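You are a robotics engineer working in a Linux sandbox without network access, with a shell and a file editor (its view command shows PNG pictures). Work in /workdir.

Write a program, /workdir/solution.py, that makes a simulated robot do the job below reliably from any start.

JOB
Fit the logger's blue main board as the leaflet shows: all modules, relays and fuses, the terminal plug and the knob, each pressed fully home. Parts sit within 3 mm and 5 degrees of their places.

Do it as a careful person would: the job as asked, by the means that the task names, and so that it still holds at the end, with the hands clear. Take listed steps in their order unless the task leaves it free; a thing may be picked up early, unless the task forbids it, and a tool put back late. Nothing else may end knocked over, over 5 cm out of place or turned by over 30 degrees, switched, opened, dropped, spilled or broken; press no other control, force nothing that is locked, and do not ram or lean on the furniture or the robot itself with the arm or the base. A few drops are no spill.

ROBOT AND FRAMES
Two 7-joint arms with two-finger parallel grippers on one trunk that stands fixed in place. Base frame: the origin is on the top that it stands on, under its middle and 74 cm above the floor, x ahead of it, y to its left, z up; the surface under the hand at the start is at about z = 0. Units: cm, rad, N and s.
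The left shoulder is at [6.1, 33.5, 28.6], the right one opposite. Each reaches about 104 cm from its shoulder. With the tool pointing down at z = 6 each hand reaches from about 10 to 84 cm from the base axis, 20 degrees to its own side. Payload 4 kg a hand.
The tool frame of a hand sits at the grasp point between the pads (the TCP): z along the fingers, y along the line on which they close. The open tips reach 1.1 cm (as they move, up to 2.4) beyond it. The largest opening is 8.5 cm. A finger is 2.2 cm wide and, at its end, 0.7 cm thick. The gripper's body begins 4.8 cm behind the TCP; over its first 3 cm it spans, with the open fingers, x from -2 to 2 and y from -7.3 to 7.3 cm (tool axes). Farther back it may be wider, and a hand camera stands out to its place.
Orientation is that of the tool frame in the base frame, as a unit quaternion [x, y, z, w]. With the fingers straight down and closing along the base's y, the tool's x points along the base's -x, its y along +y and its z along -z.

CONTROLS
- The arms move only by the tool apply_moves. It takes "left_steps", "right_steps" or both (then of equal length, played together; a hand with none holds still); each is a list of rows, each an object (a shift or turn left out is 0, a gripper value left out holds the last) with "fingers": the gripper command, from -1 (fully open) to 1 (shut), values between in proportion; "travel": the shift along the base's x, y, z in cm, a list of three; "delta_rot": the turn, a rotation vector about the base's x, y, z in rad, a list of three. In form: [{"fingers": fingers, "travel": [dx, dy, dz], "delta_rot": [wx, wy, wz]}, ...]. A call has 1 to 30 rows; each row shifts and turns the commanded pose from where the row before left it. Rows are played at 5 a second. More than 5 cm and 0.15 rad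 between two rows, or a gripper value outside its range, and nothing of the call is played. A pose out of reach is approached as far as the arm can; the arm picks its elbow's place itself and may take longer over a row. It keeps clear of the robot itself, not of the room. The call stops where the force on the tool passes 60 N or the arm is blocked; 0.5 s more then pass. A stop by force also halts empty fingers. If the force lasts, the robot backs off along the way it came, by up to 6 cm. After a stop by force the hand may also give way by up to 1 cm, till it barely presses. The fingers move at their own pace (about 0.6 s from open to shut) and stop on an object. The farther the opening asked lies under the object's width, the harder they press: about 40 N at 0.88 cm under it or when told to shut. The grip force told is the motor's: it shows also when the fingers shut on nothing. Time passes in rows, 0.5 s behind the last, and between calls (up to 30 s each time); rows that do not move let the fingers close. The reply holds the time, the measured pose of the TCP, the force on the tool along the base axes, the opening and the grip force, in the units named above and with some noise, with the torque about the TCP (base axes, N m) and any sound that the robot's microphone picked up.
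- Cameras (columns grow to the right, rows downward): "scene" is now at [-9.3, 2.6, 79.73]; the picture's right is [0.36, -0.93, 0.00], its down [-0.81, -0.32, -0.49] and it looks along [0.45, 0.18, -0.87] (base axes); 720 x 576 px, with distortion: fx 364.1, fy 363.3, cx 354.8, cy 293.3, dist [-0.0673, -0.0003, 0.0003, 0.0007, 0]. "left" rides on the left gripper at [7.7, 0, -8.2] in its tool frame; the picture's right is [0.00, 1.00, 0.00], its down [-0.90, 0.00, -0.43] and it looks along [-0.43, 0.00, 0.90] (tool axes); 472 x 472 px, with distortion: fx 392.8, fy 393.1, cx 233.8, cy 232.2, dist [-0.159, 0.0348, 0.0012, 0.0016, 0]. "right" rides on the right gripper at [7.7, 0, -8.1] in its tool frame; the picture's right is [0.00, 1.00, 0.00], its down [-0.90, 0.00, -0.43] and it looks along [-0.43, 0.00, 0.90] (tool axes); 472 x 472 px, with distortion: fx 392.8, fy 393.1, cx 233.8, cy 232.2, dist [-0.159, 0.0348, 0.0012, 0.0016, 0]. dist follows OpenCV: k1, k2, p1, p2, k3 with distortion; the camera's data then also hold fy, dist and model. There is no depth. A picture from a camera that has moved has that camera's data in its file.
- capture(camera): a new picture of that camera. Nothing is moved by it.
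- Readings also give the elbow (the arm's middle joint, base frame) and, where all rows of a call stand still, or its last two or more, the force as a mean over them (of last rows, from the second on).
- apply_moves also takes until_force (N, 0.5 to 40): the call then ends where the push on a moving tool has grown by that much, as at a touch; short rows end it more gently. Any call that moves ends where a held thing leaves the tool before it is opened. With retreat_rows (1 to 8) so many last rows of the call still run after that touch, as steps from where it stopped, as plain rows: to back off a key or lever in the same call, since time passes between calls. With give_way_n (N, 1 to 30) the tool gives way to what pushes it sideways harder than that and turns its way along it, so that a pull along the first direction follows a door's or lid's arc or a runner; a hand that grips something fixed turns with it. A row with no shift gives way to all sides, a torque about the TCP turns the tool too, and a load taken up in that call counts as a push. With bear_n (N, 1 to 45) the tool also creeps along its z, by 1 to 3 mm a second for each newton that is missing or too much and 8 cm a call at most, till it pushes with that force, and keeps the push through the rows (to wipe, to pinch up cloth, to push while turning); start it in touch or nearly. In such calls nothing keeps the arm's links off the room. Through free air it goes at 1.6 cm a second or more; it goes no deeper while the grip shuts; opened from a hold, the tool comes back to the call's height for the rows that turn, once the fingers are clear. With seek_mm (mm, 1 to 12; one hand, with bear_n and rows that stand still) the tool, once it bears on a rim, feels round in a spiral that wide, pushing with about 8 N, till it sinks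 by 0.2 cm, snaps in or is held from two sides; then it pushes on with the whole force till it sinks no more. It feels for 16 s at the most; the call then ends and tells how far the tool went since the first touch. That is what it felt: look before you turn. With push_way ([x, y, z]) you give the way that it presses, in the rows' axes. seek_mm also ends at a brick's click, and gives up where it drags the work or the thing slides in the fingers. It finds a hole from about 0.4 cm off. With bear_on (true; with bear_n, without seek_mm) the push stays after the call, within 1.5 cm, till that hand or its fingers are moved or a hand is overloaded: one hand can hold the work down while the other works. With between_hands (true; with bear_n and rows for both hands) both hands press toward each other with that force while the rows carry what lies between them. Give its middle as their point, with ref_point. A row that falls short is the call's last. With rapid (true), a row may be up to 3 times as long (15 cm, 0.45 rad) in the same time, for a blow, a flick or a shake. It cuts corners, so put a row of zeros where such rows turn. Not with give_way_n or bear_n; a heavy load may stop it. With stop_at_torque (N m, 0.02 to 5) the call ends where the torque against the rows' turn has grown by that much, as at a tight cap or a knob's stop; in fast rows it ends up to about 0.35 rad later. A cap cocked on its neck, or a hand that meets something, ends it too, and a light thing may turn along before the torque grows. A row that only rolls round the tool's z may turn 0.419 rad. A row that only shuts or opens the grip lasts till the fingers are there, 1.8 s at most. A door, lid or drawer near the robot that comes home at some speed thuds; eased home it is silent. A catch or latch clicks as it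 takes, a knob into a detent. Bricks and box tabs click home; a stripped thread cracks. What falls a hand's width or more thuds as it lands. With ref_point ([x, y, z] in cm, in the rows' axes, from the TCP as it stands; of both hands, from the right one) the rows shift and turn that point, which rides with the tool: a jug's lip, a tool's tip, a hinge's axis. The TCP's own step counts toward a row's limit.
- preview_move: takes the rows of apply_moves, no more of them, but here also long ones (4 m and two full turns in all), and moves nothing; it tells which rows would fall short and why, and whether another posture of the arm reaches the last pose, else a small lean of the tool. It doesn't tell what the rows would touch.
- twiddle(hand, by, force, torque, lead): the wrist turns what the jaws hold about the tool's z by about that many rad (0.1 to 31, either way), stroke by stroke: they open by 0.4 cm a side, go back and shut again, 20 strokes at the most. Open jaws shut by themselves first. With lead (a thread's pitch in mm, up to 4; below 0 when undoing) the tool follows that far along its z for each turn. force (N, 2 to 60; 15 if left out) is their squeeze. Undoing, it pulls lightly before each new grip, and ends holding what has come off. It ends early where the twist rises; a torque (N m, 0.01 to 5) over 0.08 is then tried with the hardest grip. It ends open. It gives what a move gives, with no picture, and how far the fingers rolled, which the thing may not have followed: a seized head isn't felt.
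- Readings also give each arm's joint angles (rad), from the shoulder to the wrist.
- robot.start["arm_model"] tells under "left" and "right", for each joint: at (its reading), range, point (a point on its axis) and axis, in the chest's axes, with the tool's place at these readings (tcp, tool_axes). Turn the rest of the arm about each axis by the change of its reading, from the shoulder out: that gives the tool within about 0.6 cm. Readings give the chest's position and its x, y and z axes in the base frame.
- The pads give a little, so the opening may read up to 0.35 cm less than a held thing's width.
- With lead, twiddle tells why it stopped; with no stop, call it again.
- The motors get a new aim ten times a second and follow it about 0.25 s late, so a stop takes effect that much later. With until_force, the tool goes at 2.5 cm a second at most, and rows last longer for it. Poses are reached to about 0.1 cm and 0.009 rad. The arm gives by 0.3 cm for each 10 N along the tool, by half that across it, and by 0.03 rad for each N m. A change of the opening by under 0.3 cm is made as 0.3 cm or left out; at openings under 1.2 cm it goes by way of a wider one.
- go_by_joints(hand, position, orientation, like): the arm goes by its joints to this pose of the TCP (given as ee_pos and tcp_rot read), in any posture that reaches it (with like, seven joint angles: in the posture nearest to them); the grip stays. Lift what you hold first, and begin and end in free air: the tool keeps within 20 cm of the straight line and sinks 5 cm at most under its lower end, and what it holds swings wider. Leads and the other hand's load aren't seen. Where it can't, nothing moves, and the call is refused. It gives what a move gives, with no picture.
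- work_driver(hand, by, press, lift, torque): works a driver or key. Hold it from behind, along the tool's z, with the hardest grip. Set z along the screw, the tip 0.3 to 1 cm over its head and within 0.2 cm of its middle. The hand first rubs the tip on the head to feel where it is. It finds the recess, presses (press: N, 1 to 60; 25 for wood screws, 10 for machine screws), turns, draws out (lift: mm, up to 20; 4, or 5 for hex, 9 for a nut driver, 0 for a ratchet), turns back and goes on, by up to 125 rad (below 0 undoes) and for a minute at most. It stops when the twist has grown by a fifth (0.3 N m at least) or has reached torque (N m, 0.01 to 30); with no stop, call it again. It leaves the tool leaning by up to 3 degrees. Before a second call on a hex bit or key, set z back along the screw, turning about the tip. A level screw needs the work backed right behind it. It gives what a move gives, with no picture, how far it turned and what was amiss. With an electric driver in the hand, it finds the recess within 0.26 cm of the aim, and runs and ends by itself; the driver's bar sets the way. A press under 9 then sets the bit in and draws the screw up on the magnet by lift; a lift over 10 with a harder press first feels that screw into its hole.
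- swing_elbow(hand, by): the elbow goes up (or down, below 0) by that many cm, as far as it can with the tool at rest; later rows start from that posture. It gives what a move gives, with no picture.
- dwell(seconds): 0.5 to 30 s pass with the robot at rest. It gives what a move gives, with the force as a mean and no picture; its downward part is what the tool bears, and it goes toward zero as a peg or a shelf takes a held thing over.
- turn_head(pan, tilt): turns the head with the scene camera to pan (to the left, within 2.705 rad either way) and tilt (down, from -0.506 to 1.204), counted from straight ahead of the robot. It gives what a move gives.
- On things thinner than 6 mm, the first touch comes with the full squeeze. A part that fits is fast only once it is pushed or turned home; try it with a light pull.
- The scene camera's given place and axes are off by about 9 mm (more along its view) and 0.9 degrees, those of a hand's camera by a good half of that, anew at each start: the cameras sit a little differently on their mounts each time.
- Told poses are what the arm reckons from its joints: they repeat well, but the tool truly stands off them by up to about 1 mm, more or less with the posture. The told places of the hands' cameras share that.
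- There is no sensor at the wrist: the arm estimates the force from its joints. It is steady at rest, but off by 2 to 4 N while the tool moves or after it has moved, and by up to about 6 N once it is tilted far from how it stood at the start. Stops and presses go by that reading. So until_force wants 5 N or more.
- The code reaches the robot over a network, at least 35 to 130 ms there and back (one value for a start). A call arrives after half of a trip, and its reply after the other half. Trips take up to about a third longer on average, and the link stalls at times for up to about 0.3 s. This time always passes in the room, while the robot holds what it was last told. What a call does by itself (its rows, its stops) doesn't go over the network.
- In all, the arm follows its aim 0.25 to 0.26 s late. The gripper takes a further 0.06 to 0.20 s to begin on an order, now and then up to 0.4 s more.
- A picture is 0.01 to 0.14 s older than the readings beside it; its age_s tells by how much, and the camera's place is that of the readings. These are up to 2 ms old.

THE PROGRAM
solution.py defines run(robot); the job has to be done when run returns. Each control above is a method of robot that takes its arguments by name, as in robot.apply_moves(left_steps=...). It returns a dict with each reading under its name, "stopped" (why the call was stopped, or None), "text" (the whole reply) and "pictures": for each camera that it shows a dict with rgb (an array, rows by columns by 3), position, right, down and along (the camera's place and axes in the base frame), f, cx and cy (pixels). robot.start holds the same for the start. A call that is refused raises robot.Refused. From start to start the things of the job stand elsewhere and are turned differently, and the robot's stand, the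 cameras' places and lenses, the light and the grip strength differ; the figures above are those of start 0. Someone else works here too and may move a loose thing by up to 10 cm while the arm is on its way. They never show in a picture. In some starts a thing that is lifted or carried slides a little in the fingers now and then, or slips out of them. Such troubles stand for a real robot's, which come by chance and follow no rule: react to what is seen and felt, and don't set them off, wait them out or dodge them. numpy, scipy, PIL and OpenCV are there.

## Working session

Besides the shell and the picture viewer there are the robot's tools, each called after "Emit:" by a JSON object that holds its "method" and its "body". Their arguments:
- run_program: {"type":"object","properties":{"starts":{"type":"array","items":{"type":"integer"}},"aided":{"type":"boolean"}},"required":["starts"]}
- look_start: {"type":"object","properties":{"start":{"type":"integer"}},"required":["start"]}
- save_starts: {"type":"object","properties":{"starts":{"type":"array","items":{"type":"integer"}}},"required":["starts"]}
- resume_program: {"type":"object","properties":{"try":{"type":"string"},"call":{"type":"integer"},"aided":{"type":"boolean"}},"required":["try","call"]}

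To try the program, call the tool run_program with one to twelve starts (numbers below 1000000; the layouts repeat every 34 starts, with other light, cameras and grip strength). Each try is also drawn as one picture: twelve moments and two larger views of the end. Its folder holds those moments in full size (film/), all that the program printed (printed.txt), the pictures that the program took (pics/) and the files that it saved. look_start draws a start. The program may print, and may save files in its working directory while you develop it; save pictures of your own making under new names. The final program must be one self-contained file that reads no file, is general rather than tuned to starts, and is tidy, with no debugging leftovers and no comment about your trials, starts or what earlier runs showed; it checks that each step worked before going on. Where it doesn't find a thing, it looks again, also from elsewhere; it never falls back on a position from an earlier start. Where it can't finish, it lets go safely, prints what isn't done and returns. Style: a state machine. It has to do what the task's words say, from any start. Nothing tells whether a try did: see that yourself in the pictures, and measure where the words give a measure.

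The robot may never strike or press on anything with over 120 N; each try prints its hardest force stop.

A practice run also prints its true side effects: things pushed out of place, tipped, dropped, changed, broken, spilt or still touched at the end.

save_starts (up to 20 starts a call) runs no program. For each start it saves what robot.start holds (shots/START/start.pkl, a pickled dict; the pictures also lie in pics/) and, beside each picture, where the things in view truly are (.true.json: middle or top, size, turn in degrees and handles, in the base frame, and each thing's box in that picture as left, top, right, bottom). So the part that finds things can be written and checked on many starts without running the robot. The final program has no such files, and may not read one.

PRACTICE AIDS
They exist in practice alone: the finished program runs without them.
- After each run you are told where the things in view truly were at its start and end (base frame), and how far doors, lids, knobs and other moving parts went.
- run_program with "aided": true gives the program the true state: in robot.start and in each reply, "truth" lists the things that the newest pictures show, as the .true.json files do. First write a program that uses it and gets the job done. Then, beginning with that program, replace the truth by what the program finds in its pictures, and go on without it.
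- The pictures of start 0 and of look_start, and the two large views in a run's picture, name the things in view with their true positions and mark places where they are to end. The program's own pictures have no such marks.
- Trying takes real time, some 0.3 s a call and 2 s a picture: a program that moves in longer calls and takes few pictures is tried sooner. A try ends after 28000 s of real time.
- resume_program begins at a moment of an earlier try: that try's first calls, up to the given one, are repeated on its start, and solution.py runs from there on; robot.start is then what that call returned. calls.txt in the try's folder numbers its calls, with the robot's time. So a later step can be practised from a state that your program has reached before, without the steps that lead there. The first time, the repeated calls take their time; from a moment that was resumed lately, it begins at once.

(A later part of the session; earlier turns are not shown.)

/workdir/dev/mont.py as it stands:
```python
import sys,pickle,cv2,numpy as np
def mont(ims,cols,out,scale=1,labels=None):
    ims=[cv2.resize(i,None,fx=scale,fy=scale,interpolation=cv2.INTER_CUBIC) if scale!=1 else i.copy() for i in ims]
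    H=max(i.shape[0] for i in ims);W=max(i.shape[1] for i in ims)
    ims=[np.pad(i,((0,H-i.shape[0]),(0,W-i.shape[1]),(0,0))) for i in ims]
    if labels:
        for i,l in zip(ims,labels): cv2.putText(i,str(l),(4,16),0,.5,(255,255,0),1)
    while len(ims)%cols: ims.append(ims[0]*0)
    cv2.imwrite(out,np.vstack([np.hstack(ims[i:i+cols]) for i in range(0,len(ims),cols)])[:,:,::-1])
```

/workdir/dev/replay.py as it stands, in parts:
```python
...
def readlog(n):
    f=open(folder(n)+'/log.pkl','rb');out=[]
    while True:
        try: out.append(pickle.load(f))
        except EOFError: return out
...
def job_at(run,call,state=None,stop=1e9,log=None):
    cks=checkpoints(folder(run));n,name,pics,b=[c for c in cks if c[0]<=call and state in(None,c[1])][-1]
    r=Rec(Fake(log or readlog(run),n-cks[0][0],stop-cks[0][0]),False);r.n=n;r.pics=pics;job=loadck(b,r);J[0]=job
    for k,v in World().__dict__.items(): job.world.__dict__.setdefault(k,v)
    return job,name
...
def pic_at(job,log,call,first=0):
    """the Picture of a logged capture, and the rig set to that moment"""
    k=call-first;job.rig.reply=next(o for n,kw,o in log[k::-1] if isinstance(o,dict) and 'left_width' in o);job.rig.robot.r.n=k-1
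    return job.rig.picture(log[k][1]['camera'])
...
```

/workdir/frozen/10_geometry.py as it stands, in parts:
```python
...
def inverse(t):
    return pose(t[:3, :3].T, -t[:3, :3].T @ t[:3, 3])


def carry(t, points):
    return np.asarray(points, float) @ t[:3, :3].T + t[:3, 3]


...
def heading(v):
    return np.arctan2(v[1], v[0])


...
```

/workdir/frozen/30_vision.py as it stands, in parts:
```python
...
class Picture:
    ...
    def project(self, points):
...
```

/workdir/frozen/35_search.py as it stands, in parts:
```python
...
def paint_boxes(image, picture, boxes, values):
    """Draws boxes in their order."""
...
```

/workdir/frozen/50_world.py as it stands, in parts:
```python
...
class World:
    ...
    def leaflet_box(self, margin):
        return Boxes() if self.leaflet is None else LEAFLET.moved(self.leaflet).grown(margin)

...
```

```bash
cd /workdir && cat src/20_things.py && cat dev/replay.py
```

```text
# ---------------------------------------------------------------------------- the things of the job
# A part's frame has the board's axes when it is fitted, with the origin under its tongues.

TONGUE, DECK, SOCKET_TOP = 0.8, 1.8, 2.7
CARD_TOP = TONGUE + 0.16

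# Keyed pairs of tongues: half their spacing, the length of the one at +y, the length of the other.
KEYS = {"display": (1.35, 4.1, 2.4), "controller": (1.2, 4.8, 3.3), "driver": (1.45, 2.6, 1.6),
        "shunt": (1.05, 2.0, 1.1), "relay": (0.64, 2.0, 1.2)}
PLUG_TONGUES = ((-0.56, 0.97), (0.76, 0.57))
PLUG_POLES = (-0.85, -0.283, 0.283, 0.85)

# The leaflet's steps in their order: the kind of part and its place on the board.
STEPS = (("display", -6.2, 3.8), ("controller", -6.6, -1.4), ("driver", 1.4, 3.8), ("shunt", 0.8, -1.4),
         ("relay", 7.2, 4.2), ("relay", 7.2, -0.2), ("red fuse", -8.6, -5.4), ("blue fuse", -4.6, -5.4),
         ("plug", 0.8, -5.3), ("knob", 7.6, -4.4))


def decal(paint, x, y, length, depth, height):
    return block(paint, x, y, length, depth, height - 0.01, height + 0.003)


def socket(paint, x, y, length, depth, low, high, rim):
    return [block(paint, x, y, length, depth, low, high),
            decal("hole", x, y, length - 2 * rim, depth - 2 * rim, high)]


def tongues(name):
    spacing, *lengths = KEYS[name]
    return [block("black", 0, y, length, 0.44, 0, TONGUE) for y, length in zip((spacing, -spacing), lengths)]


def module(name, paint, length, depth, *fittings):
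    spacing, *lengths = KEYS[name]
    pins = [decal("solder", 0, y, row - 0.1, 0.15, CARD_TOP) for y, row in zip((spacing, -spacing), lengths)]
    return Model([*tongues(name), block(paint, 0, 0, length, depth, TONGUE, CARD_TOP), *pins, *fittings])


def fuse(paint):
    return Model([*(block("steel", x, 0, 0.52, 0.07, 0, 0.65) for x in (-0.46, 0.46)),
                  block(paint, 0, 0, 1.85, 0.41, 0.65, 1.7), block(paint, 0, 0, 1.92, 0.47, 1.7, 1.9)], 0.08)


def main_board():
    pieces = [block("steel", 0, 0, 24.4, 15.4, 0, 0.6), block("board", 0, 0, 22.0, 13.4, DECK - 0.16, DECK)]
    pieces += [drum("steel", x, y, 0.52, DECK, DECK + 0.12, 3) for x in (-10.52, 10.52) for y in (-6.22, 6.22)]
    for name, x, y in STEPS:
        if name in KEYS:
            spacing, *lengths = KEYS[name]
            for side, length in zip((spacing, -spacing), lengths):
                pieces += socket("black", x, y + side, length + 0.48, 0.93, DECK, SOCKET_TOP, 0.18)
        elif name == "plug":
            for side, length in PLUG_TONGUES:
                pieces += socket("green", x + side, y, length + 0.44, 1.22, DECK, SOCKET_TOP, 0.14)
        elif name == "knob":
            pieces += [block("steel", x, y, 1.3, 1.3, DECK, 2.48), drum("steel", x, y, 0.6, 2.48, 4.3, 3)]
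        else:
            pieces += socket("white", x, y, 2.06, 0.75, DECK, SOCKET_TOP, 0.28)
    return Model(pieces, 0.25)


@dataclass
class Clasp:
    """A block of a part that the pads can hold by its faces across z; a rough one only encloses the part."""
    frame: np.ndarray
    half: np.ndarray
    dislike: float
    rough: bool = False

    @property
    def width(self):
        return 2 * self.half[2]


def clasp(axis, x, y, length, depth, low, high, dislike=0.0, yaw=0.0):
    half = np.array([length, depth, high - low]) / 2
    order = [(axis + 1) % 3, (axis + 2) % 3, axis]
    return Clasp(pose(turn(EZ * yaw)[:, order], (x, y, (low + high) / 2)), half[order], dislike)


def rough_clasps(model, place):
    """Upright blocks round a part as it lies, in all directions; those in line with its own axes are liked best.

    Each comes cut down to the zone where the pads would touch the part and, as a last resort, whole.
    """
    first = heading(place[:3, np.abs(place[2, :3]).argmin()])
    for yaw in first + np.arange(12) * np.pi / 12:
        axes = place[:3, :3].T @ turn(EZ * yaw)[:, [1, 2, 0]]
        corners = model.solid.corners().reshape(-1, 3) @ axes
        across, slant = corners[:, 2], np.arccos(min(np.abs(axes[:, 2]).max(), 1))
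        touched = corners[np.minimum(across - across.min(), across.max() - across) < 0.08]
        for points, dislike in ((touched, 2), (corners, 14)) if np.ptp(across) < 7.2 else ():
            low, high = points.min(0), points.max(0)
            half = np.maximum((high - low) / 2, 0.2)
            yield Clasp(pose(axes, axes @ (low + high) / 2), half, dislike + 8 * slant, True)


class Kind:
    """A kind of thing. Twins are the turns that change nothing, the double is one that is easily mistaken.

    Its origin is at the height home when it is fitted, and lead above that when it first meets its socket.
    The margin is what the fingers keep from everything else while they hold it.
    """

    def __init__(self, model, clasps=(), symmetry=1, double=EZ, home=2.0, lead=0.7, margin=0.17):
        self.model, self.clasps, self.home, self.lead, self.margin = model, clasps, home, lead, margin
        self.double = None if double is None else nudge(np.r_[0, 0, 0, double * np.pi], model.middle)
        self.twins = [flat_pose(0, 0, 2 * np.pi * k / symmetry) for k in range(symmetry)]
        self.rolls, self.sides = symmetry > 2, []
        for up in model.resting_sides():
            if all(up @ twin[:3, :3] @ other < 0.97 for other in self.sides for twin in self.twins):
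                self.sides.append(up)
        self.all_sides = np.array([twin[:3, :3] @ side for side in self.sides for twin in self.twins])
        self.telling = [paint for paint in model.palette if PAINTS[paint] not in DULL_PAINTS]

    def nearest_side(self, ups):
        return self.all_sides[(ups @ self.all_sides.T).argmax(-1)]

    def levelled(self, place):
        """A pose turned about its middle so that the nearest side that the thing can rest on is down; and the angle."""
        side = self.nearest_side(place[2, :3])
        if self.rolls:
            place = place @ flat_pose(0, 0, heading(place[2, :3]) - heading(side))
        up = place[:3, :3] @ side
        return self.model.placed(lifting(up) @ place[:3, :3], carry(place, self.model.middle)), np.arccos(min(up[2], 1))

    def landing(self, ups):
        """For directions that point up when the thing is let go on a table, those that do once it has toppled."""
        corners = self.model.solid.corners().reshape(-1, 3) - self.model.weight
        for step in np.linspace(0.12, 0.02, 40):
            foot = corners[(ups @ corners.T).argmin(1)]
            ups = unit(ups + step * unit(foot - ups * (foot * ups).sum(1, keepdims=True)))
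        return self.nearest_side(ups)


def module_kind(name, paint, length, depth, fittings, grip_block, dislikes):
    spacing, long, short = KEYS[name]
    clasps = [clasp(axis, *grip_block, dislike) for axis, dislike in enumerate(dislikes)]
    clasps += [clasp(1, 0, 0, short, 2 * spacing + 0.44, 0, TONGUE, 1.0),
               clasp(0, 0, spacing, long, 0.44, 0, TONGUE, 1.5)]
    return Kind(module(name, paint, length, depth, *fittings), clasps)


def fuse_kind(paint):
    """At its ends a fuse is held by the body alone: on the cap, which stands proud, it would twist."""
    clasps = [clasp(0, 0, 0, 1.8, 0.41, 0.65, 1.55), clasp(1, 0, 0, 1.9, 0.44, 0.65, 1.9),
              clasp(2, 0, 0, 1.9, 0.44, 0, 1.9, 3.0)]
    return Kind(fuse(paint), clasps, symmetry=2, double=None, home=2.1, lead=0.6, margin=0.06)


BOARD = main_board()
KINDS = {
    "display": module_kind(
        "display", "laminate", 8.0, 3.6,
        [block("black", 0, 0, 7.08, 2.36, CARD_TOP, 1.86), decal("screen", 0, 0, 6.42, 1.53, 1.86)],
        (0, 0, 7.08, 2.36, CARD_TOP, 1.86), (1.0, 0.0)),
    "controller": module_kind(
        "controller", "pine", 6.2, 3.0,
        [block("steel", -0.6, 0, 3.0, 1.7, CARD_TOP, 1.75), block("steel", 2.68, 0, 0.84, 0.9, CARD_TOP, 1.28),
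         drum("red", -2.63, 0.29, 0.38, CARD_TOP, 1.17, 2)],
        (-0.6, 0, 3.0, 1.7, CARD_TOP, 1.75), (1.0, 0.0)),
    "driver": module_kind(
        "driver", "wine", 3.6, 3.6,
        [block("black", -0.39, 0, 2.2, 2.0, CARD_TOP, 1.25),
         *(block("black", -1.415 + 0.41 * k, 0, 0.15, 2.0, 1.25, 2.68) for k in range(6)),
         *(drum("navy", 1.25, y, 0.77, CARD_TOP, 2.02, 3) for y in (-0.49, 0.49)),
         *(drum("steel", 1.25, y, 0.57, 2.01, 2.04, 3) for y in (-0.49, 0.49))],
        (-0.39, 0, 2.2, 2.0, CARD_TOP, 2.68), (1.0, 0.0)),
    "shunt": module_kind(
        "shunt", "violet", 3.0, 2.8, [block("white", -0.2, 0, 2.2, 1.2, CARD_TOP, 1.95)],
        (-0.2, 0, 2.2, 1.2, CARD_TOP, 1.95), (0.0, 0.8)),
    "relay": Kind(
        Model([*tongues("relay"), block("black", 0, 0, 2.78, 2.16, TONGUE, 1.2),
               block("orange", 0, 0, 2.78, 2.16, 1.2, 3.87), decal("white", 0, 0.67, 1.7, 0.36, 3.87)]),
        [*(clasp(axis, 0, 0, 2.78, 2.16, TONGUE, 3.87) for axis in (0, 1)), clasp(2, 0, 0, 1.2, 1.7, 0, 3.87, 2.0)]),
    "red fuse": fuse_kind("red"),
    "blue fuse": fuse_kind("blue"),
    "plug": Kind(
        Model([*(block("green", x, 0, length, 0.79, 0, TONGUE) for x, length in PLUG_TONGUES),
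               block("green", 0, 0, 2.39, 1.47, TONGUE, 2.27),
               *(drum("steel", x, 0.18, 0.36, 2.26, 2.285, 2) for x in PLUG_POLES),
               *(block("black", x, -0.732, 0.32, 0.013, 1.25, 1.6) for x in PLUG_POLES)], 0.1),
        [*(clasp(axis, 0, 0, 2.39, 1.47, TONGUE, 2.27) for axis in (0, 1)), clasp(2, 0, 0, 2.0, 0.79, 0, 2.27, 2.0)]),
    "knob": Kind(
        Model([drum("mirror", 0, 0, 2.02, 0, 1.6, 6), drum("mirror", 0, 0, 1.82, 1.6, 1.7, 6),
               drum("hole", 0, 0, 0.65, -0.003, 0.01, 2)], 0.1),
        [clasp(1, 0, 0, 0.6, 2.02, 0, 1.65, 0.0, yaw) for yaw in np.arange(6) * np.pi / 6],
        symmetry=12, double=EX, home=3.0, lead=1.3),
    "stand": Kind(
        Model([block("grey", 0, 0, 4.4, 7.58, 0, 0.3),
               *(piece for y in (-2, 2) for piece in socket("grey", 0, y, 2.15, 0.85, 0.3, 1.2, 0.3))], 0.2),
        symmetry=2, double=None),
}
BOARD_KIND = Kind(BOARD)
BOARD_KIND.sides, BOARD_KIND.telling = [EZ], [LACQUER]
SEATS = [flat_pose(x, y, 0, KINDS[name].home) for name, x, y in STEPS]


@lru_cache(None)
def assembled(steps):
    """The board with the parts of these steps on it; its long edges, which cast shadows, count for little."""
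    parts = [(paint, boxes.moved(SEATS[step])) for step in steps for paint, boxes in KINDS[STEPS[step][0]].model.pieces]
    return Model(BOARD.pieces + parts, 0.14, 8)
"""replay.py RUN CALL [STATE]: runs the Job from a checkpoint on the recorded replies"""
import sys,glob;sys.path.insert(0,'/workdir/dev')
from devrun import *
import devrun
from mont import mont
def folder(n): return glob.glob('/workdir/runs/%03d_*'%int(n) if '_' not in str(n) else '/workdir/runs/%03d_start%s'%(int(n.split('_')[0]),n.split('_')[1]))[0]
def readlog(n):
    f=open(folder(n)+'/log.pkl','rb');out=[]
    while True:
        try: out.append(pickle.load(f))
        except EOFError: return out
class Diverged(BaseException): pass
class Fake:
    class Refused(Exception): pass
    def __init__(s,log,n,stop=1e9): s.log=log;s.n=n;s.start=log[0][2];s.stop=stop
    def __getattr__(s,name):
        def f(**kw):
            s.n+=1
            if s.n>=len(s.log) or s.n>s.stop or s.log[s.n][0]!=name: raise Diverged(s.n,name)
            if isinstance(s.log[s.n][2],str): raise s.Refused(s.log[s.n][2])
            return s.log[s.n][2]
        return f
def job_at(run,call,state=None,stop=1e9,log=None):
    cks=checkpoints(folder(run));n,name,pics,b=[c for c in cks if c[0]<=call and state in(None,c[1])][-1]
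    r=Rec(Fake(log or readlog(run),n-cks[0][0],stop-cks[0][0]),False);r.n=n;r.pics=pics;job=loadck(b,r);J[0]=job
    for k,v in World().__dict__.items(): job.world.__dict__.setdefault(k,v)
    return job,name
PICS=[]
after(Rig,'picture',lambda r,*a:PICS.append(r))
def play(run,call,stop=1e9,state=None,log=None):
    job,name=job_at(run,call,state,stop,log)
    if name!='survey': job.survey=getattr(job,name)
    try: job.run()
    except Diverged as e: print('diverged',e)
    return job
if os.path.exists('/workdir/viz/a.png'): os.remove('/workdir/viz/a.png')
def pic_at(job,log,call,first=0):
    """the Picture of a logged capture, and the rig set to that moment"""
    k=call-first;job.rig.reply=next(o for n,kw,o in log[k::-1] if isinstance(o,dict) and 'left_width' in o);job.rig.robot.r.n=k-1
    return job.rig.picture(log[k][1]['camera'])
def draw(pic,items=(),S=1,crop=None):
    im=cv2.resize(np.clip(pic.rgb,0,255).astype(np.uint8),None,fx=S,fy=S,interpolation=cv2.INTER_CUBIC)
    for m,P,col in items:
        pts=carry(P,m.points);v=(m.boxes.moved(P).grown(-.003).entry(pic.eye,pts-pic.eye).min(1)>1)&pic.shows(pts)
        for p in pic.project(pts[v]): cv2.circle(im,tuple(np.round(((p+.5)*S-.5)*8).astype(int)),4,col,-1,8,3)
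    if crop is not None:
        c=(pic.project(np.asarray(crop[0],float))*S).astype(int);h=int(crop[1]*pic.scale(crop[0])*S);im=np.pad(im,((h,h),(h,h),(0,0)));c=np.clip(c,0,pic.size*S);im=im[c[1]:c[1]+2*h,c[0]:c[0]+2*h]
    return im
if __name__=='__main__': play(sys.argv[1],int(sys.argv[2]),int(sys.argv[3]) if len(sys.argv)>3 else 1e9)
```

```bash
cd /workdir && cat > dev/v_leaf.py <<'EOF'
from replay import *
log=readlog('43_63')
job,name=job_at('43_63',497,log=log)
w=job.world
print(name,w.leaflet[:3,3],np.degrees(heading(w.leaflet[:3,0])), w.leaflet_margin)
ims=[]
for c in (496,499):
    p=pic_at(job,log,c)
    im=np.clip(p.rgb,0,255).astype(np.uint8).copy()
    for m,col in ((0,(255,0,0)),(0.8,(255,255,0))):
        h=np.zeros(p.size[::-1],np.uint8);paint_boxes(h,p,w.leaflet_box(m),1)
        S=4
        if m==0: im=cv2.resize(im,None,fx=S,fy=S,interpolation=cv2.INTER_CUBIC)
        cs,_=cv2.findContours(cv2.resize(h,None,fx=S,fy=S,interpolation=cv2.INTER_NEAREST),cv2.RETR_LIST,cv2.CHAIN_APPROX_NONE)
        cv2.drawContours(im,cs,-1,col,1)
    c0=(p.project(np.array([44.2,6.0,0.6]))*S).astype(int);im=np.pad(im,((400,400),(400,400),(0,0)))
    ims.append(im[c0[1]:c0[1]+800,c0[0]:c0[0]+800])
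mont(ims,2,'/workdir/viz/a.png',1)
print(carry(inverse(w.leaflet),np.array([44.2,6.0,0.6])))
EOF
cd dev && OMP_NUM_THREADS=1 python3 v_leaf.py; grep -n "leaflet" ../runs/043_start63/*.txt | head
```

```text
find [55.5 -1.5  0. ] -82.23967474573995 1.5
[ -8.96 -10.18   0.6 ]
../runs/043_start63/log.txt:3:   leaflet (56.00 -0.50 0.00 y-80.7 t0.0)
../runs/043_start63/log.txt:5:   leaflet (56.00 -0.50 0.00 y-80.8 t0.0)
../runs/043_start63/log.txt:16:   leaflet (55.50 -1.50 0.00 y-82.2 t0.0)
```

View /workdir/viz/a.png

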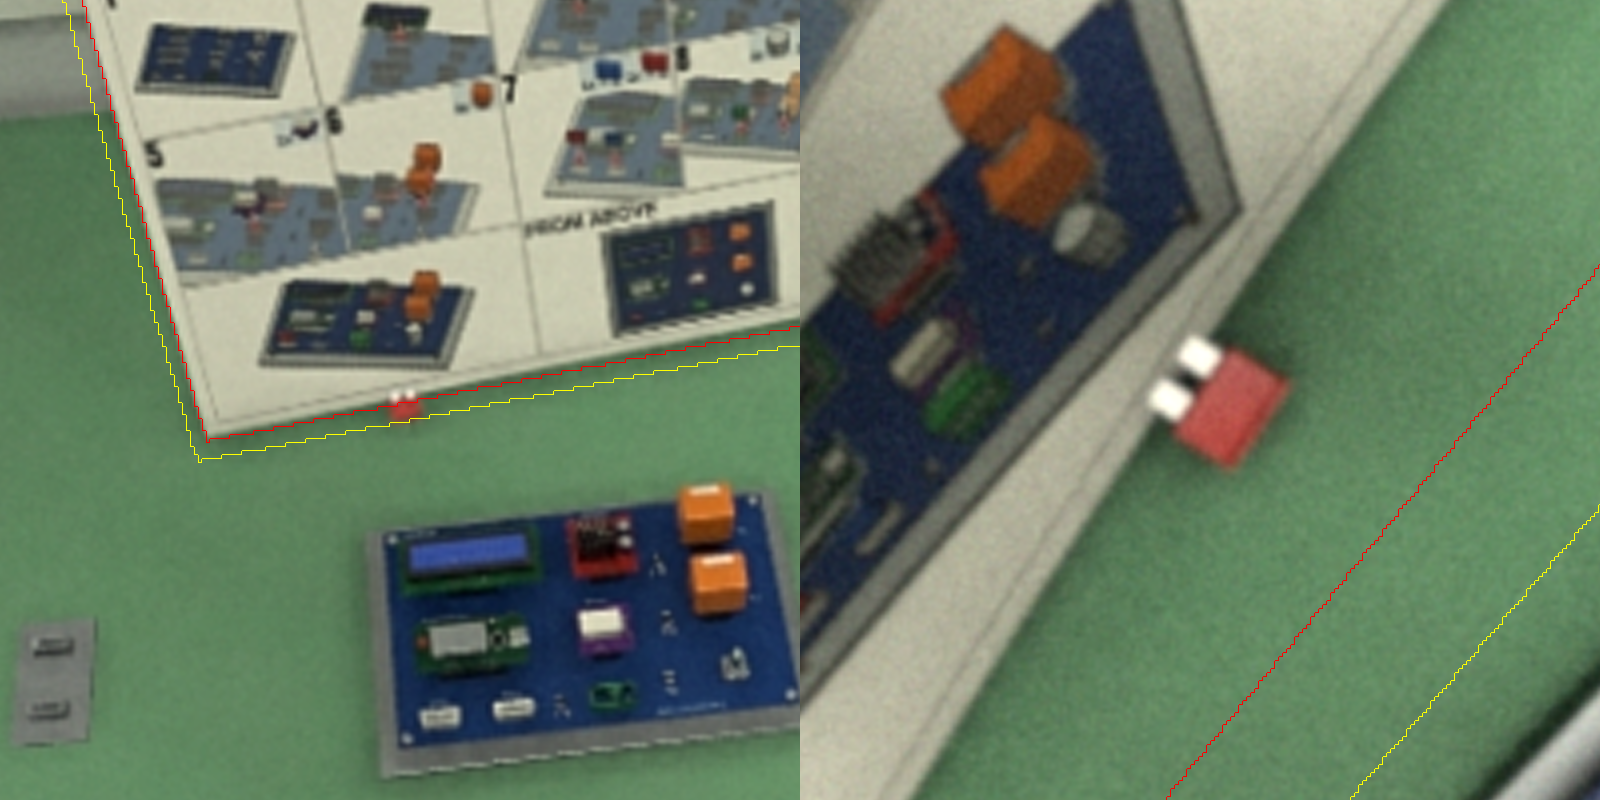

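```bash
cd /workdir && cat src/10_geometry.py src/30_vision.py
```

```text
# ---------------------------------------------------------------------------- geometry

EX, EY, EZ = np.eye(3)
EIGHTHS = np.arange(8) * np.pi / 4
CORNERS = np.array(list(itertools.product((-1.0, 1.0), repeat=3)))


def unit(v):
    return v / np.maximum(np.linalg.norm(v, axis=-1, keepdims=True), 1e-9)


def turn(vector):
    return Rotation.from_rotvec(vector).as_matrix()


def turn_vector(matrix):
    return Rotation.from_matrix(matrix).as_rotvec()


def pose(rotation=None, place=(0, 0, 0)):
    out = np.eye(4)
    out[:3, :3] = np.eye(3) if rotation is None else rotation
    out[:3, 3] = place
    return out


def flat_pose(x, y, yaw, z=0.0):
    return pose(turn(EZ * yaw), (x, y, z))


def inverse(t):
    return pose(t[:3, :3].T, -t[:3, :3].T @ t[:3, 3])


def carry(t, points):
    return np.asarray(points, float) @ t[:3, :3].T + t[:3, 3]


def raised(t, height):
    return pose(place=EZ * height) @ t


def nudge(step, about=(0, 0, 0)):
    """The motion that turns by step[3:] about a point and shifts by step[:3]."""
    rotation = turn(step[3:])
    return pose(rotation, step[:3] + about - rotation @ about)


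def difference(a, b, about=(0, 0, 0)):
    """The step that nudge() needs to bring pose b onto pose a."""
    motion = a @ inverse(b)
    return np.r_[carry(motion, about) - about, turn_vector(motion[:3, :3])]


def lifting(direction):
    """The least rotation that makes a direction point up."""
    axis = np.cross(direction, EZ)
    return turn((unit(axis) if np.linalg.norm(axis) > 1e-6 else EX) * np.arccos(np.clip(direction[2], -1, 1)))


def heading(v):
    return np.arctan2(v[1], v[0])


def flattened(t):
    return flat_pose(*t[:2, 3], heading(t[:3, 0]))


def level(angle):
    return np.array([np.cos(angle), np.sin(angle), 0.0])


class Boxes:
    """A set of oriented boxes: middles, axes (as columns) and half sizes."""

    def __init__(self, middle=(), axes=(), half=()):
        self.middle = np.reshape(middle, (-1, 3)).astype(float)
        self.axes = np.reshape(axes, (-1, 3, 3)).astype(float)
        self.half = np.reshape(half, (-1, 3)).astype(float)

    @staticmethod
    def of(spans):
        """Boxes along the axes, each given as (x0, x1, y0, y1, z0, z1)."""
        spans = np.reshape(spans, (-1, 3, 2))
        return Boxes(spans.mean(2), [np.eye(3)] * len(spans), np.ptp(spans, axis=2) / 2)

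    @staticmethod
    def join(sets):
        sets = [Boxes(), *sets]
        return Boxes(*(np.concatenate([getattr(s, name) for s in sets])
                       for name in ("middle", "axes", "half")))

    def __len__(self):
        return len(self.middle)

    def __getitem__(self, which):
        return Boxes(self.middle[which], self.axes[which], self.half[which])

    def moved(self, t):
        return Boxes(carry(t, self.middle), t[:3, :3] @ self.axes, self.half)

    def grown(self, margin):
        return Boxes(self.middle, self.axes, self.half + margin)

    def corners(self):
        return self.middle[:, None] + (CORNERS * self.half[:, None]) @ self.axes.transpose(0, 2, 1)

    def bottom(self):
        return (self.middle[:, 2] - (np.abs(self.axes[:, 2]) * self.half).sum(1)).min()

    def bottoms(self, poses):
        """The height of the lowest corner for each pose of the set."""
        return (poses[:, 2, :3] @ self.corners().reshape(-1, 3).T).min(1) + poses[:, 2, 3]

    def near(self, point, reach):
        return self[self.distance(point)[0] < reach]

    def _along_axes(self, vectors):
        vectors = np.reshape(vectors, (-1, 3))
        return (vectors @ self.axes.transpose(1, 0, 2).reshape(3, -1)).reshape(len(vectors), len(self), 3)

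    def local(self, points):
        """Each point in the frame of each box."""
        return self._along_axes(points) - np.einsum("bi,bij->bj", self.middle, self.axes)

    def distance(self, points):
        """Signed distance of each point from each box."""
        x, y, z = np.moveaxis(np.abs(self.local(points)) - self.half, 2, 0)
        outside = np.sqrt(np.maximum(x, 0) ** 2 + np.maximum(y, 0) ** 2 + np.maximum(z, 0) ** 2)
        return outside + np.minimum(np.maximum(np.maximum(x, y), z), 0)

    def entry(self, origin, rays):
        """Where each ray enters each box, in lengths of the ray (inf for a miss)."""
        start, rate = self.local(origin), 1 / (self._along_axes(rays) + 1e-12)
        centre, reach = -start * rate, self.half * np.abs(rate)
        first, last = np.moveaxis(centre - reach, 2, 0), np.moveaxis(centre + reach, 2, 0)
        near = np.maximum(np.maximum(first[0], first[1]), first[2])
        far = np.minimum(np.minimum(last[0], last[1]), last[2])
        return np.where((near <= far) & (near > 0), near, np.inf)

    def separation(self, other):
        """Pair by pair, the widest gap along any separating axis (below 0: they overlap)."""
        r = self.axes.transpose(0, 2, 1) @ other.axes
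        t = np.einsum("ni,nij->nj", other.middle - self.middle, self.axes)
        a, b, size = self.half, other.half, np.abs(r)
        own = np.abs(t) - a - np.einsum("nij,nj->ni", size, b)
        theirs = np.abs(np.einsum("ni,nij->nj", t, r)) - b - np.einsum("nij,ni->nj", size, a)
        i, j = [1, 2, 0], [2, 0, 1]
        across = (np.abs(t[:, j, None] * r[:, i] - t[:, i, None] * r[:, j])
                  - a[:, i, None] * size[:, j] - a[:, j, None] * size[:, i]
                  - b[:, None, i] * size[:, :, j] - b[:, None, j] * size[:, :, i])
        length = np.sqrt(np.maximum(1 - r * r, 1e-12))
        across = np.where(length > 0.05, across / length, -np.inf)
        return np.hstack([own, theirs, across.reshape(-1, 9)]).max(1)

    def clearance(self, poses, shape, enough=1.0):
        """For each pose of another set of boxes, how far it stays from these (at most enough)."""
        rotations, origins = poses[:, :3, :3], poses[:, :3, 3]
        placed = Boxes(shape.middle @ rotations.transpose(0, 2, 1) + origins[:, None],
                       rotations[:, None] @ shape.axes, np.tile(shape.half, (len(poses), 1)))
        gap = np.full(len(placed), float(enough))
        theirs, mine = np.nonzero(self.distance(placed.middle) < np.linalg.norm(placed.half, axis=1)[:, None] + enough)
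        if len(mine):
            np.minimum.at(gap, theirs, placed[theirs].separation(self[mine]))
        return gap.reshape(len(poses), -1).min(1)
# ---------------------------------------------------------------------------- pictures and edge fitting

class Picture:
    """A picture with its camera; blind (boxes) and limbs (balls) hide what lies behind them."""

    def __init__(self, data, mount=np.eye(4), gain=None, blind=Boxes(), limbs=()):
        axes = Rotation.from_matrix(np.array([data["right"], data["down"], data["along"]]).T).as_matrix()
        self.told = pose(axes, data["position"])
        self.pose = self.told @ mount
        self.focal = np.array([data["f"], data.get("fy", data["f"])])
        self.centre = np.array([data["cx"], data["cy"]])
        self.lens = np.array(data.get("dist", np.zeros(5)), float)
        self.blind, self.limbs = blind, limbs
        rgb = np.asarray(data["rgb"], np.float32)
        self.size = np.array(rgb.shape[1::-1])
        self.gain = self.balance(rgb, gain)
        self.rgb = rgb * self.gain
        self.smooth = cv2.GaussianBlur(self.rgb, (0, 0), 0.6)

    @staticmethod
    def balance(rgb, before):
        """Gains that give the mat its standard colour."""
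        small = cv2.resize(rgb, None, fx=0.25, fy=0.25, interpolation=cv2.INTER_AREA).reshape(-1, 3) + 1
        green_red, green_blue = small[:, 1] / small[:, 0], small[:, 1] / small[:, 2]
        mat = (green_red > 1.15) & (green_red < 2.0) & (green_blue > 1.1) & (green_blue < 2.0) & (small[:, 1] > 35)
        if before is not None and mat.mean() < 0.12:
            return before
        return PALETTE[0] / np.median(small[mat] if mat.any() else small, axis=0)

    def behind(self, *boxes):
        """The same picture with more of it hidden."""
        other = copy.copy(self)
        other.blind = Boxes.join([self.blind, *boxes])
        return other

    @property
    def eye(self):
        return self.pose[:3, 3]

    def project(self, points):
        local = (points - self.eye) @ self.pose[:3, :3]
        x, y = np.moveaxis(local[..., :2] / np.maximum(local[..., 2:], 0.5), -1, 0).clip(-1.5, 1.5)
        k1, k2, p1, p2, k3 = self.lens
        r = x * x + y * y
        radial = 1 + r * (k1 + r * (k2 + r * k3))
        bent = np.stack([x * radial + 2 * p1 * x * y + p2 * (r + 2 * x * x),
                         y * radial + 2 * p2 * x * y + p1 * (r + 2 * y * y)], -1)
        return np.where(local[..., 2:] > 0.5, bent * self.focal + self.centre, -1e3)

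    def rays(self, pixels):
        bent = ((np.reshape(pixels, (-1, 1, 2)) - self.centre) / self.focal).astype(np.float64)
        if not len(bent):
            return np.empty((0, 3))
        flat = cv2.undistortPointsIter(bent, np.eye(3), self.lens, None, None, (cv2.TERM_CRITERIA_COUNT, 12, 0))
        return np.c_[flat[:, 0], np.ones(len(flat))] @ self.pose[:3, :3].T

    def on_plane(self, pixels, height=0.0):
        rays = self.rays(pixels)
        return self.eye + rays * ((height - self.eye[2]) / np.minimum(rays[:, 2:], -1e-3))

    def inside(self, pixels, border=0):
        return ((pixels >= border) & (pixels <= self.size - 1 - border)).all(-1)

    def scale(self, point):
        """Pixels per cm at a point."""
        return self.focal[0] / np.linalg.norm(point - self.eye)

    def shows(self, points, border=4):
        points = np.reshape(points, (-1, 3))
        hidden = self.blind.entry(self.eye, points - self.eye).min(1, initial=np.inf) < 1
        return self.inside(self.project(points), border) & ~hidden

    def sample(self, pixels, image=None):
        """Values at a two-dimensional array of pixel places."""
        return cv2.remap(self.smooth if image is None else image, pixels.astype(np.float32), None,
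                         cv2.INTER_CUBIC, borderMode=cv2.BORDER_REPLICATE)

    def turned_like(self, other):
        """The smoothed picture as it would be with the camera turned like that of another picture."""
        pixels = np.stack(np.meshgrid(*map(np.arange, other.size)), -1)
        return self.sample(self.project(self.eye + other.rays(pixels)).reshape(pixels.shape))


def shaded(paints, normals):
    """The colours of faces under light from above; paint -1 stands for the mat, first lit and then in shade."""
    colours = PALETTE[paints] * (0.5 + 0.5 * normals[:, 2:].clip(-0.3, 1))
    return np.array([np.where(paints[:, None] < 0, PALETTE[0] * light, colours) for light in (1.0, 0.55)])


@dataclass
class Edges:
    """Edge points of a model, and how far across each the picture shows its edge."""
    points: np.ndarray
    slope: np.ndarray
    offset: np.ndarray
    weight: np.ndarray
    index: np.ndarray


def measure_edges(picture, model, place, reach, backdrop="mat"):
    """Looks for the model's visible edges within reach (pixels) of where its place puts them."""
    points, body = carry(place, model.points), model.boxes.grown(-0.003).moved(place)
    index = np.nonzero(picture.shows(points, reach + 3))[0]
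    index = index[body.entry(picture.eye, points[index] - picture.eye).min(1) > 1]
    points = points[index]
    pixels = picture.project(points)
    jacobian = (picture.project(points[:, None] + 0.01 * np.eye(3)) - pixels[:, None]) / 0.01
    along = np.einsum("ni,nij->nj", model.ways[index] @ place[:3, :3].T, jacobian)
    keep = np.linalg.norm(along, axis=1) > 0.3 * picture.scale(carry(place, model.middle))
    along = unit(along)
    across = along[:, ::-1] * (1, -1)

    paint_a, normal_a, _ = model.hits(place, picture.eye, picture.rays(pixels - across))
    paint_b, normal_b, _ = model.hits(place, picture.eye, picture.rays(pixels + across))
    expected = shaded(paint_b, normal_b) - shaded(paint_a, normal_a)
    outline = (paint_a < 0) != (paint_b < 0)
    contrast = np.linalg.norm(expected[0], axis=1) > 30
    keep &= contrast | outline | ((paint_a >= 0) & ((normal_a * normal_b).sum(1) < 0.6))
    if not keep.any():
        return Edges(np.empty((0, 3)), np.empty((0, 3)), np.empty(0), np.empty(0), index[keep])
    known = (contrast & ~(outline & (backdrop is None)))[keep]
    pixels = pixels + model.shifts[index, None] * across
    pixels, along, across, expected = pixels[keep], along[keep], across[keep], unit(expected[:, keep])

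    steps = np.arange(-reach - 1, reach + 1.01, 0.5)
    line = pixels[:, None] + steps[:, None] * across[:, None]
    profile = sum(picture.sample(line + shift * along[:, None]) for shift in (-1.0, 0.0, 1.0)) / 3
    change = profile[:, 2:] - profile[:, :-2]
    size = np.linalg.norm(change, axis=2)
    agreement = np.einsum("nsc,knc->kns", change, expected).max(0) / np.maximum(size, 1e-3)
    liking = np.where(known[:, None], np.clip(0.45 + agreement, 0.05, 1), 0.8)
    merit = np.minimum(size, 12 + 0.15 * size) * liking * np.exp(-(steps[1:-1] / reach) ** 2)
    peaks = (size[:, 1:-1] >= size[:, :-2]) & (size[:, 1:-1] > size[:, 2:])
    best = np.where(peaks, merit[:, 1:-1], 0).argmax(1) + 1
    rows = np.arange(len(best))
    before, top, after = (size[rows, best + k] for k in (-1, 0, 1))
    offset = steps[best + 1] + 0.25 * (after - before) / np.maximum(2 * top - before - after, 1e-3)
    weight = peaks[rows, best - 1] * np.clip((top - 2.5) / 8, 0, 1) * liking[rows, best]
    weight *= np.where(contrast[keep] | outline[keep], 1, 0.4)
    slope = np.einsum("nij,nj->ni", jacobian[keep], across)
    return Edges(points[keep], slope, np.where(weight > 0, offset, 0), weight, index[keep])


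@dataclass
class Fit:
    """A fitted pose; support is the share of the looked-for edge points that lie on an edge."""
    place: np.ndarray
    information: np.ndarray
    support: float
    count: int

    def surplus(self, support):
        """How many more points lie on an edge than would at that support."""
        return self.count * (1 - support / max(self.support, 0.01))


def looseness(frame, shifts, turns):
    """The information matrix of a pose known to within these shifts and turns along a frame's axes."""
    axes = np.kron(np.eye(2), frame[:3, :3])
    return axes @ np.diag(np.r_[shifts, turns] ** -2.0) @ axes.T


def fit_pose(pictures, model, place, prior, reaches=(5, 3, 2, 2), backdrop="mat", first_model=None):
    """Moves a model onto its edges in the pictures, of which the first may have its own; prior holds it back."""
    anchor, models = place, [first_model or model] + [model] * (len(pictures) - 1)
    for reach in reaches:
        middle = carry(place, model.middle)
        found = [measure_edges(*view, place, reach, backdrop) for view in zip(pictures, models)]
        points, slope, offset, weight = (np.concatenate([getattr(edges, name) for edges in found])
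                                         for name in ("points", "slope", "offset", "weight"))
        rows = np.c_[slope, np.cross(points - middle, slope)]
        strayed, step = difference(place, anchor, middle), np.zeros(6)
        for width in reach * np.array([1.0, 0.6, 0.35, 0.25, 0.25]):
            trust = weight / (1 + ((offset - rows @ step) / width) ** 2) ** 2
            information = rows.T @ (rows * trust[:, None])
            step = np.linalg.solve(information + prior, rows.T @ (offset * trust) - prior @ strayed)
        place = nudge(step, middle) @ place
    on_edge = (np.abs(offset - rows @ step) < 0.8) & (weight > 0.1)
    return Fit(place, information, on_edge.sum() / max(len(on_edge), 1), int(on_edge.sum()))


def calibrate(pictures, fits, board, board_prior):
    """The mount of a camera and the pose of the board that agree best with its fits in the pictures."""
    mount, anchor = np.eye(4), board
    mount_prior = looseness(np.eye(4), (0.8, 0.8, 1.5), (0.015, 0.015, 0.015))
    arm_noise = np.diag(np.r_[0.05, 0.05, 0.05, 0.002, 0.002, 0.002] ** 2)
    middle = carry(board, BOARD.middle)
    for _ in range(3):
        normal = np.block([[mount_prior, np.zeros((6, 6))], [np.zeros((6, 6)), board_prior]])
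        pull = normal @ np.r_[difference(np.eye(4), mount), difference(anchor, board, middle)]
        for picture, fit in zip(pictures, fits):
            camera = picture.told @ mount
            rows = np.c_[np.kron(np.eye(2), camera[:3, :3]), -np.eye(6)]
            rows[:3, 3:6] = np.cross(camera[:3, :3].T, middle - camera[:3, 3]).T
            weight = np.linalg.inv(np.linalg.inv(fit.information + np.eye(6)) + arm_noise)
            normal += rows.T @ weight @ rows
            pull += rows.T @ weight @ difference(board, camera @ inverse(picture.pose) @ fit.place, middle)
        step = np.linalg.solve(normal, pull)
        mount, board = mount @ nudge(step[:6]), nudge(step[6:], middle) @ board
    return mount, board
```

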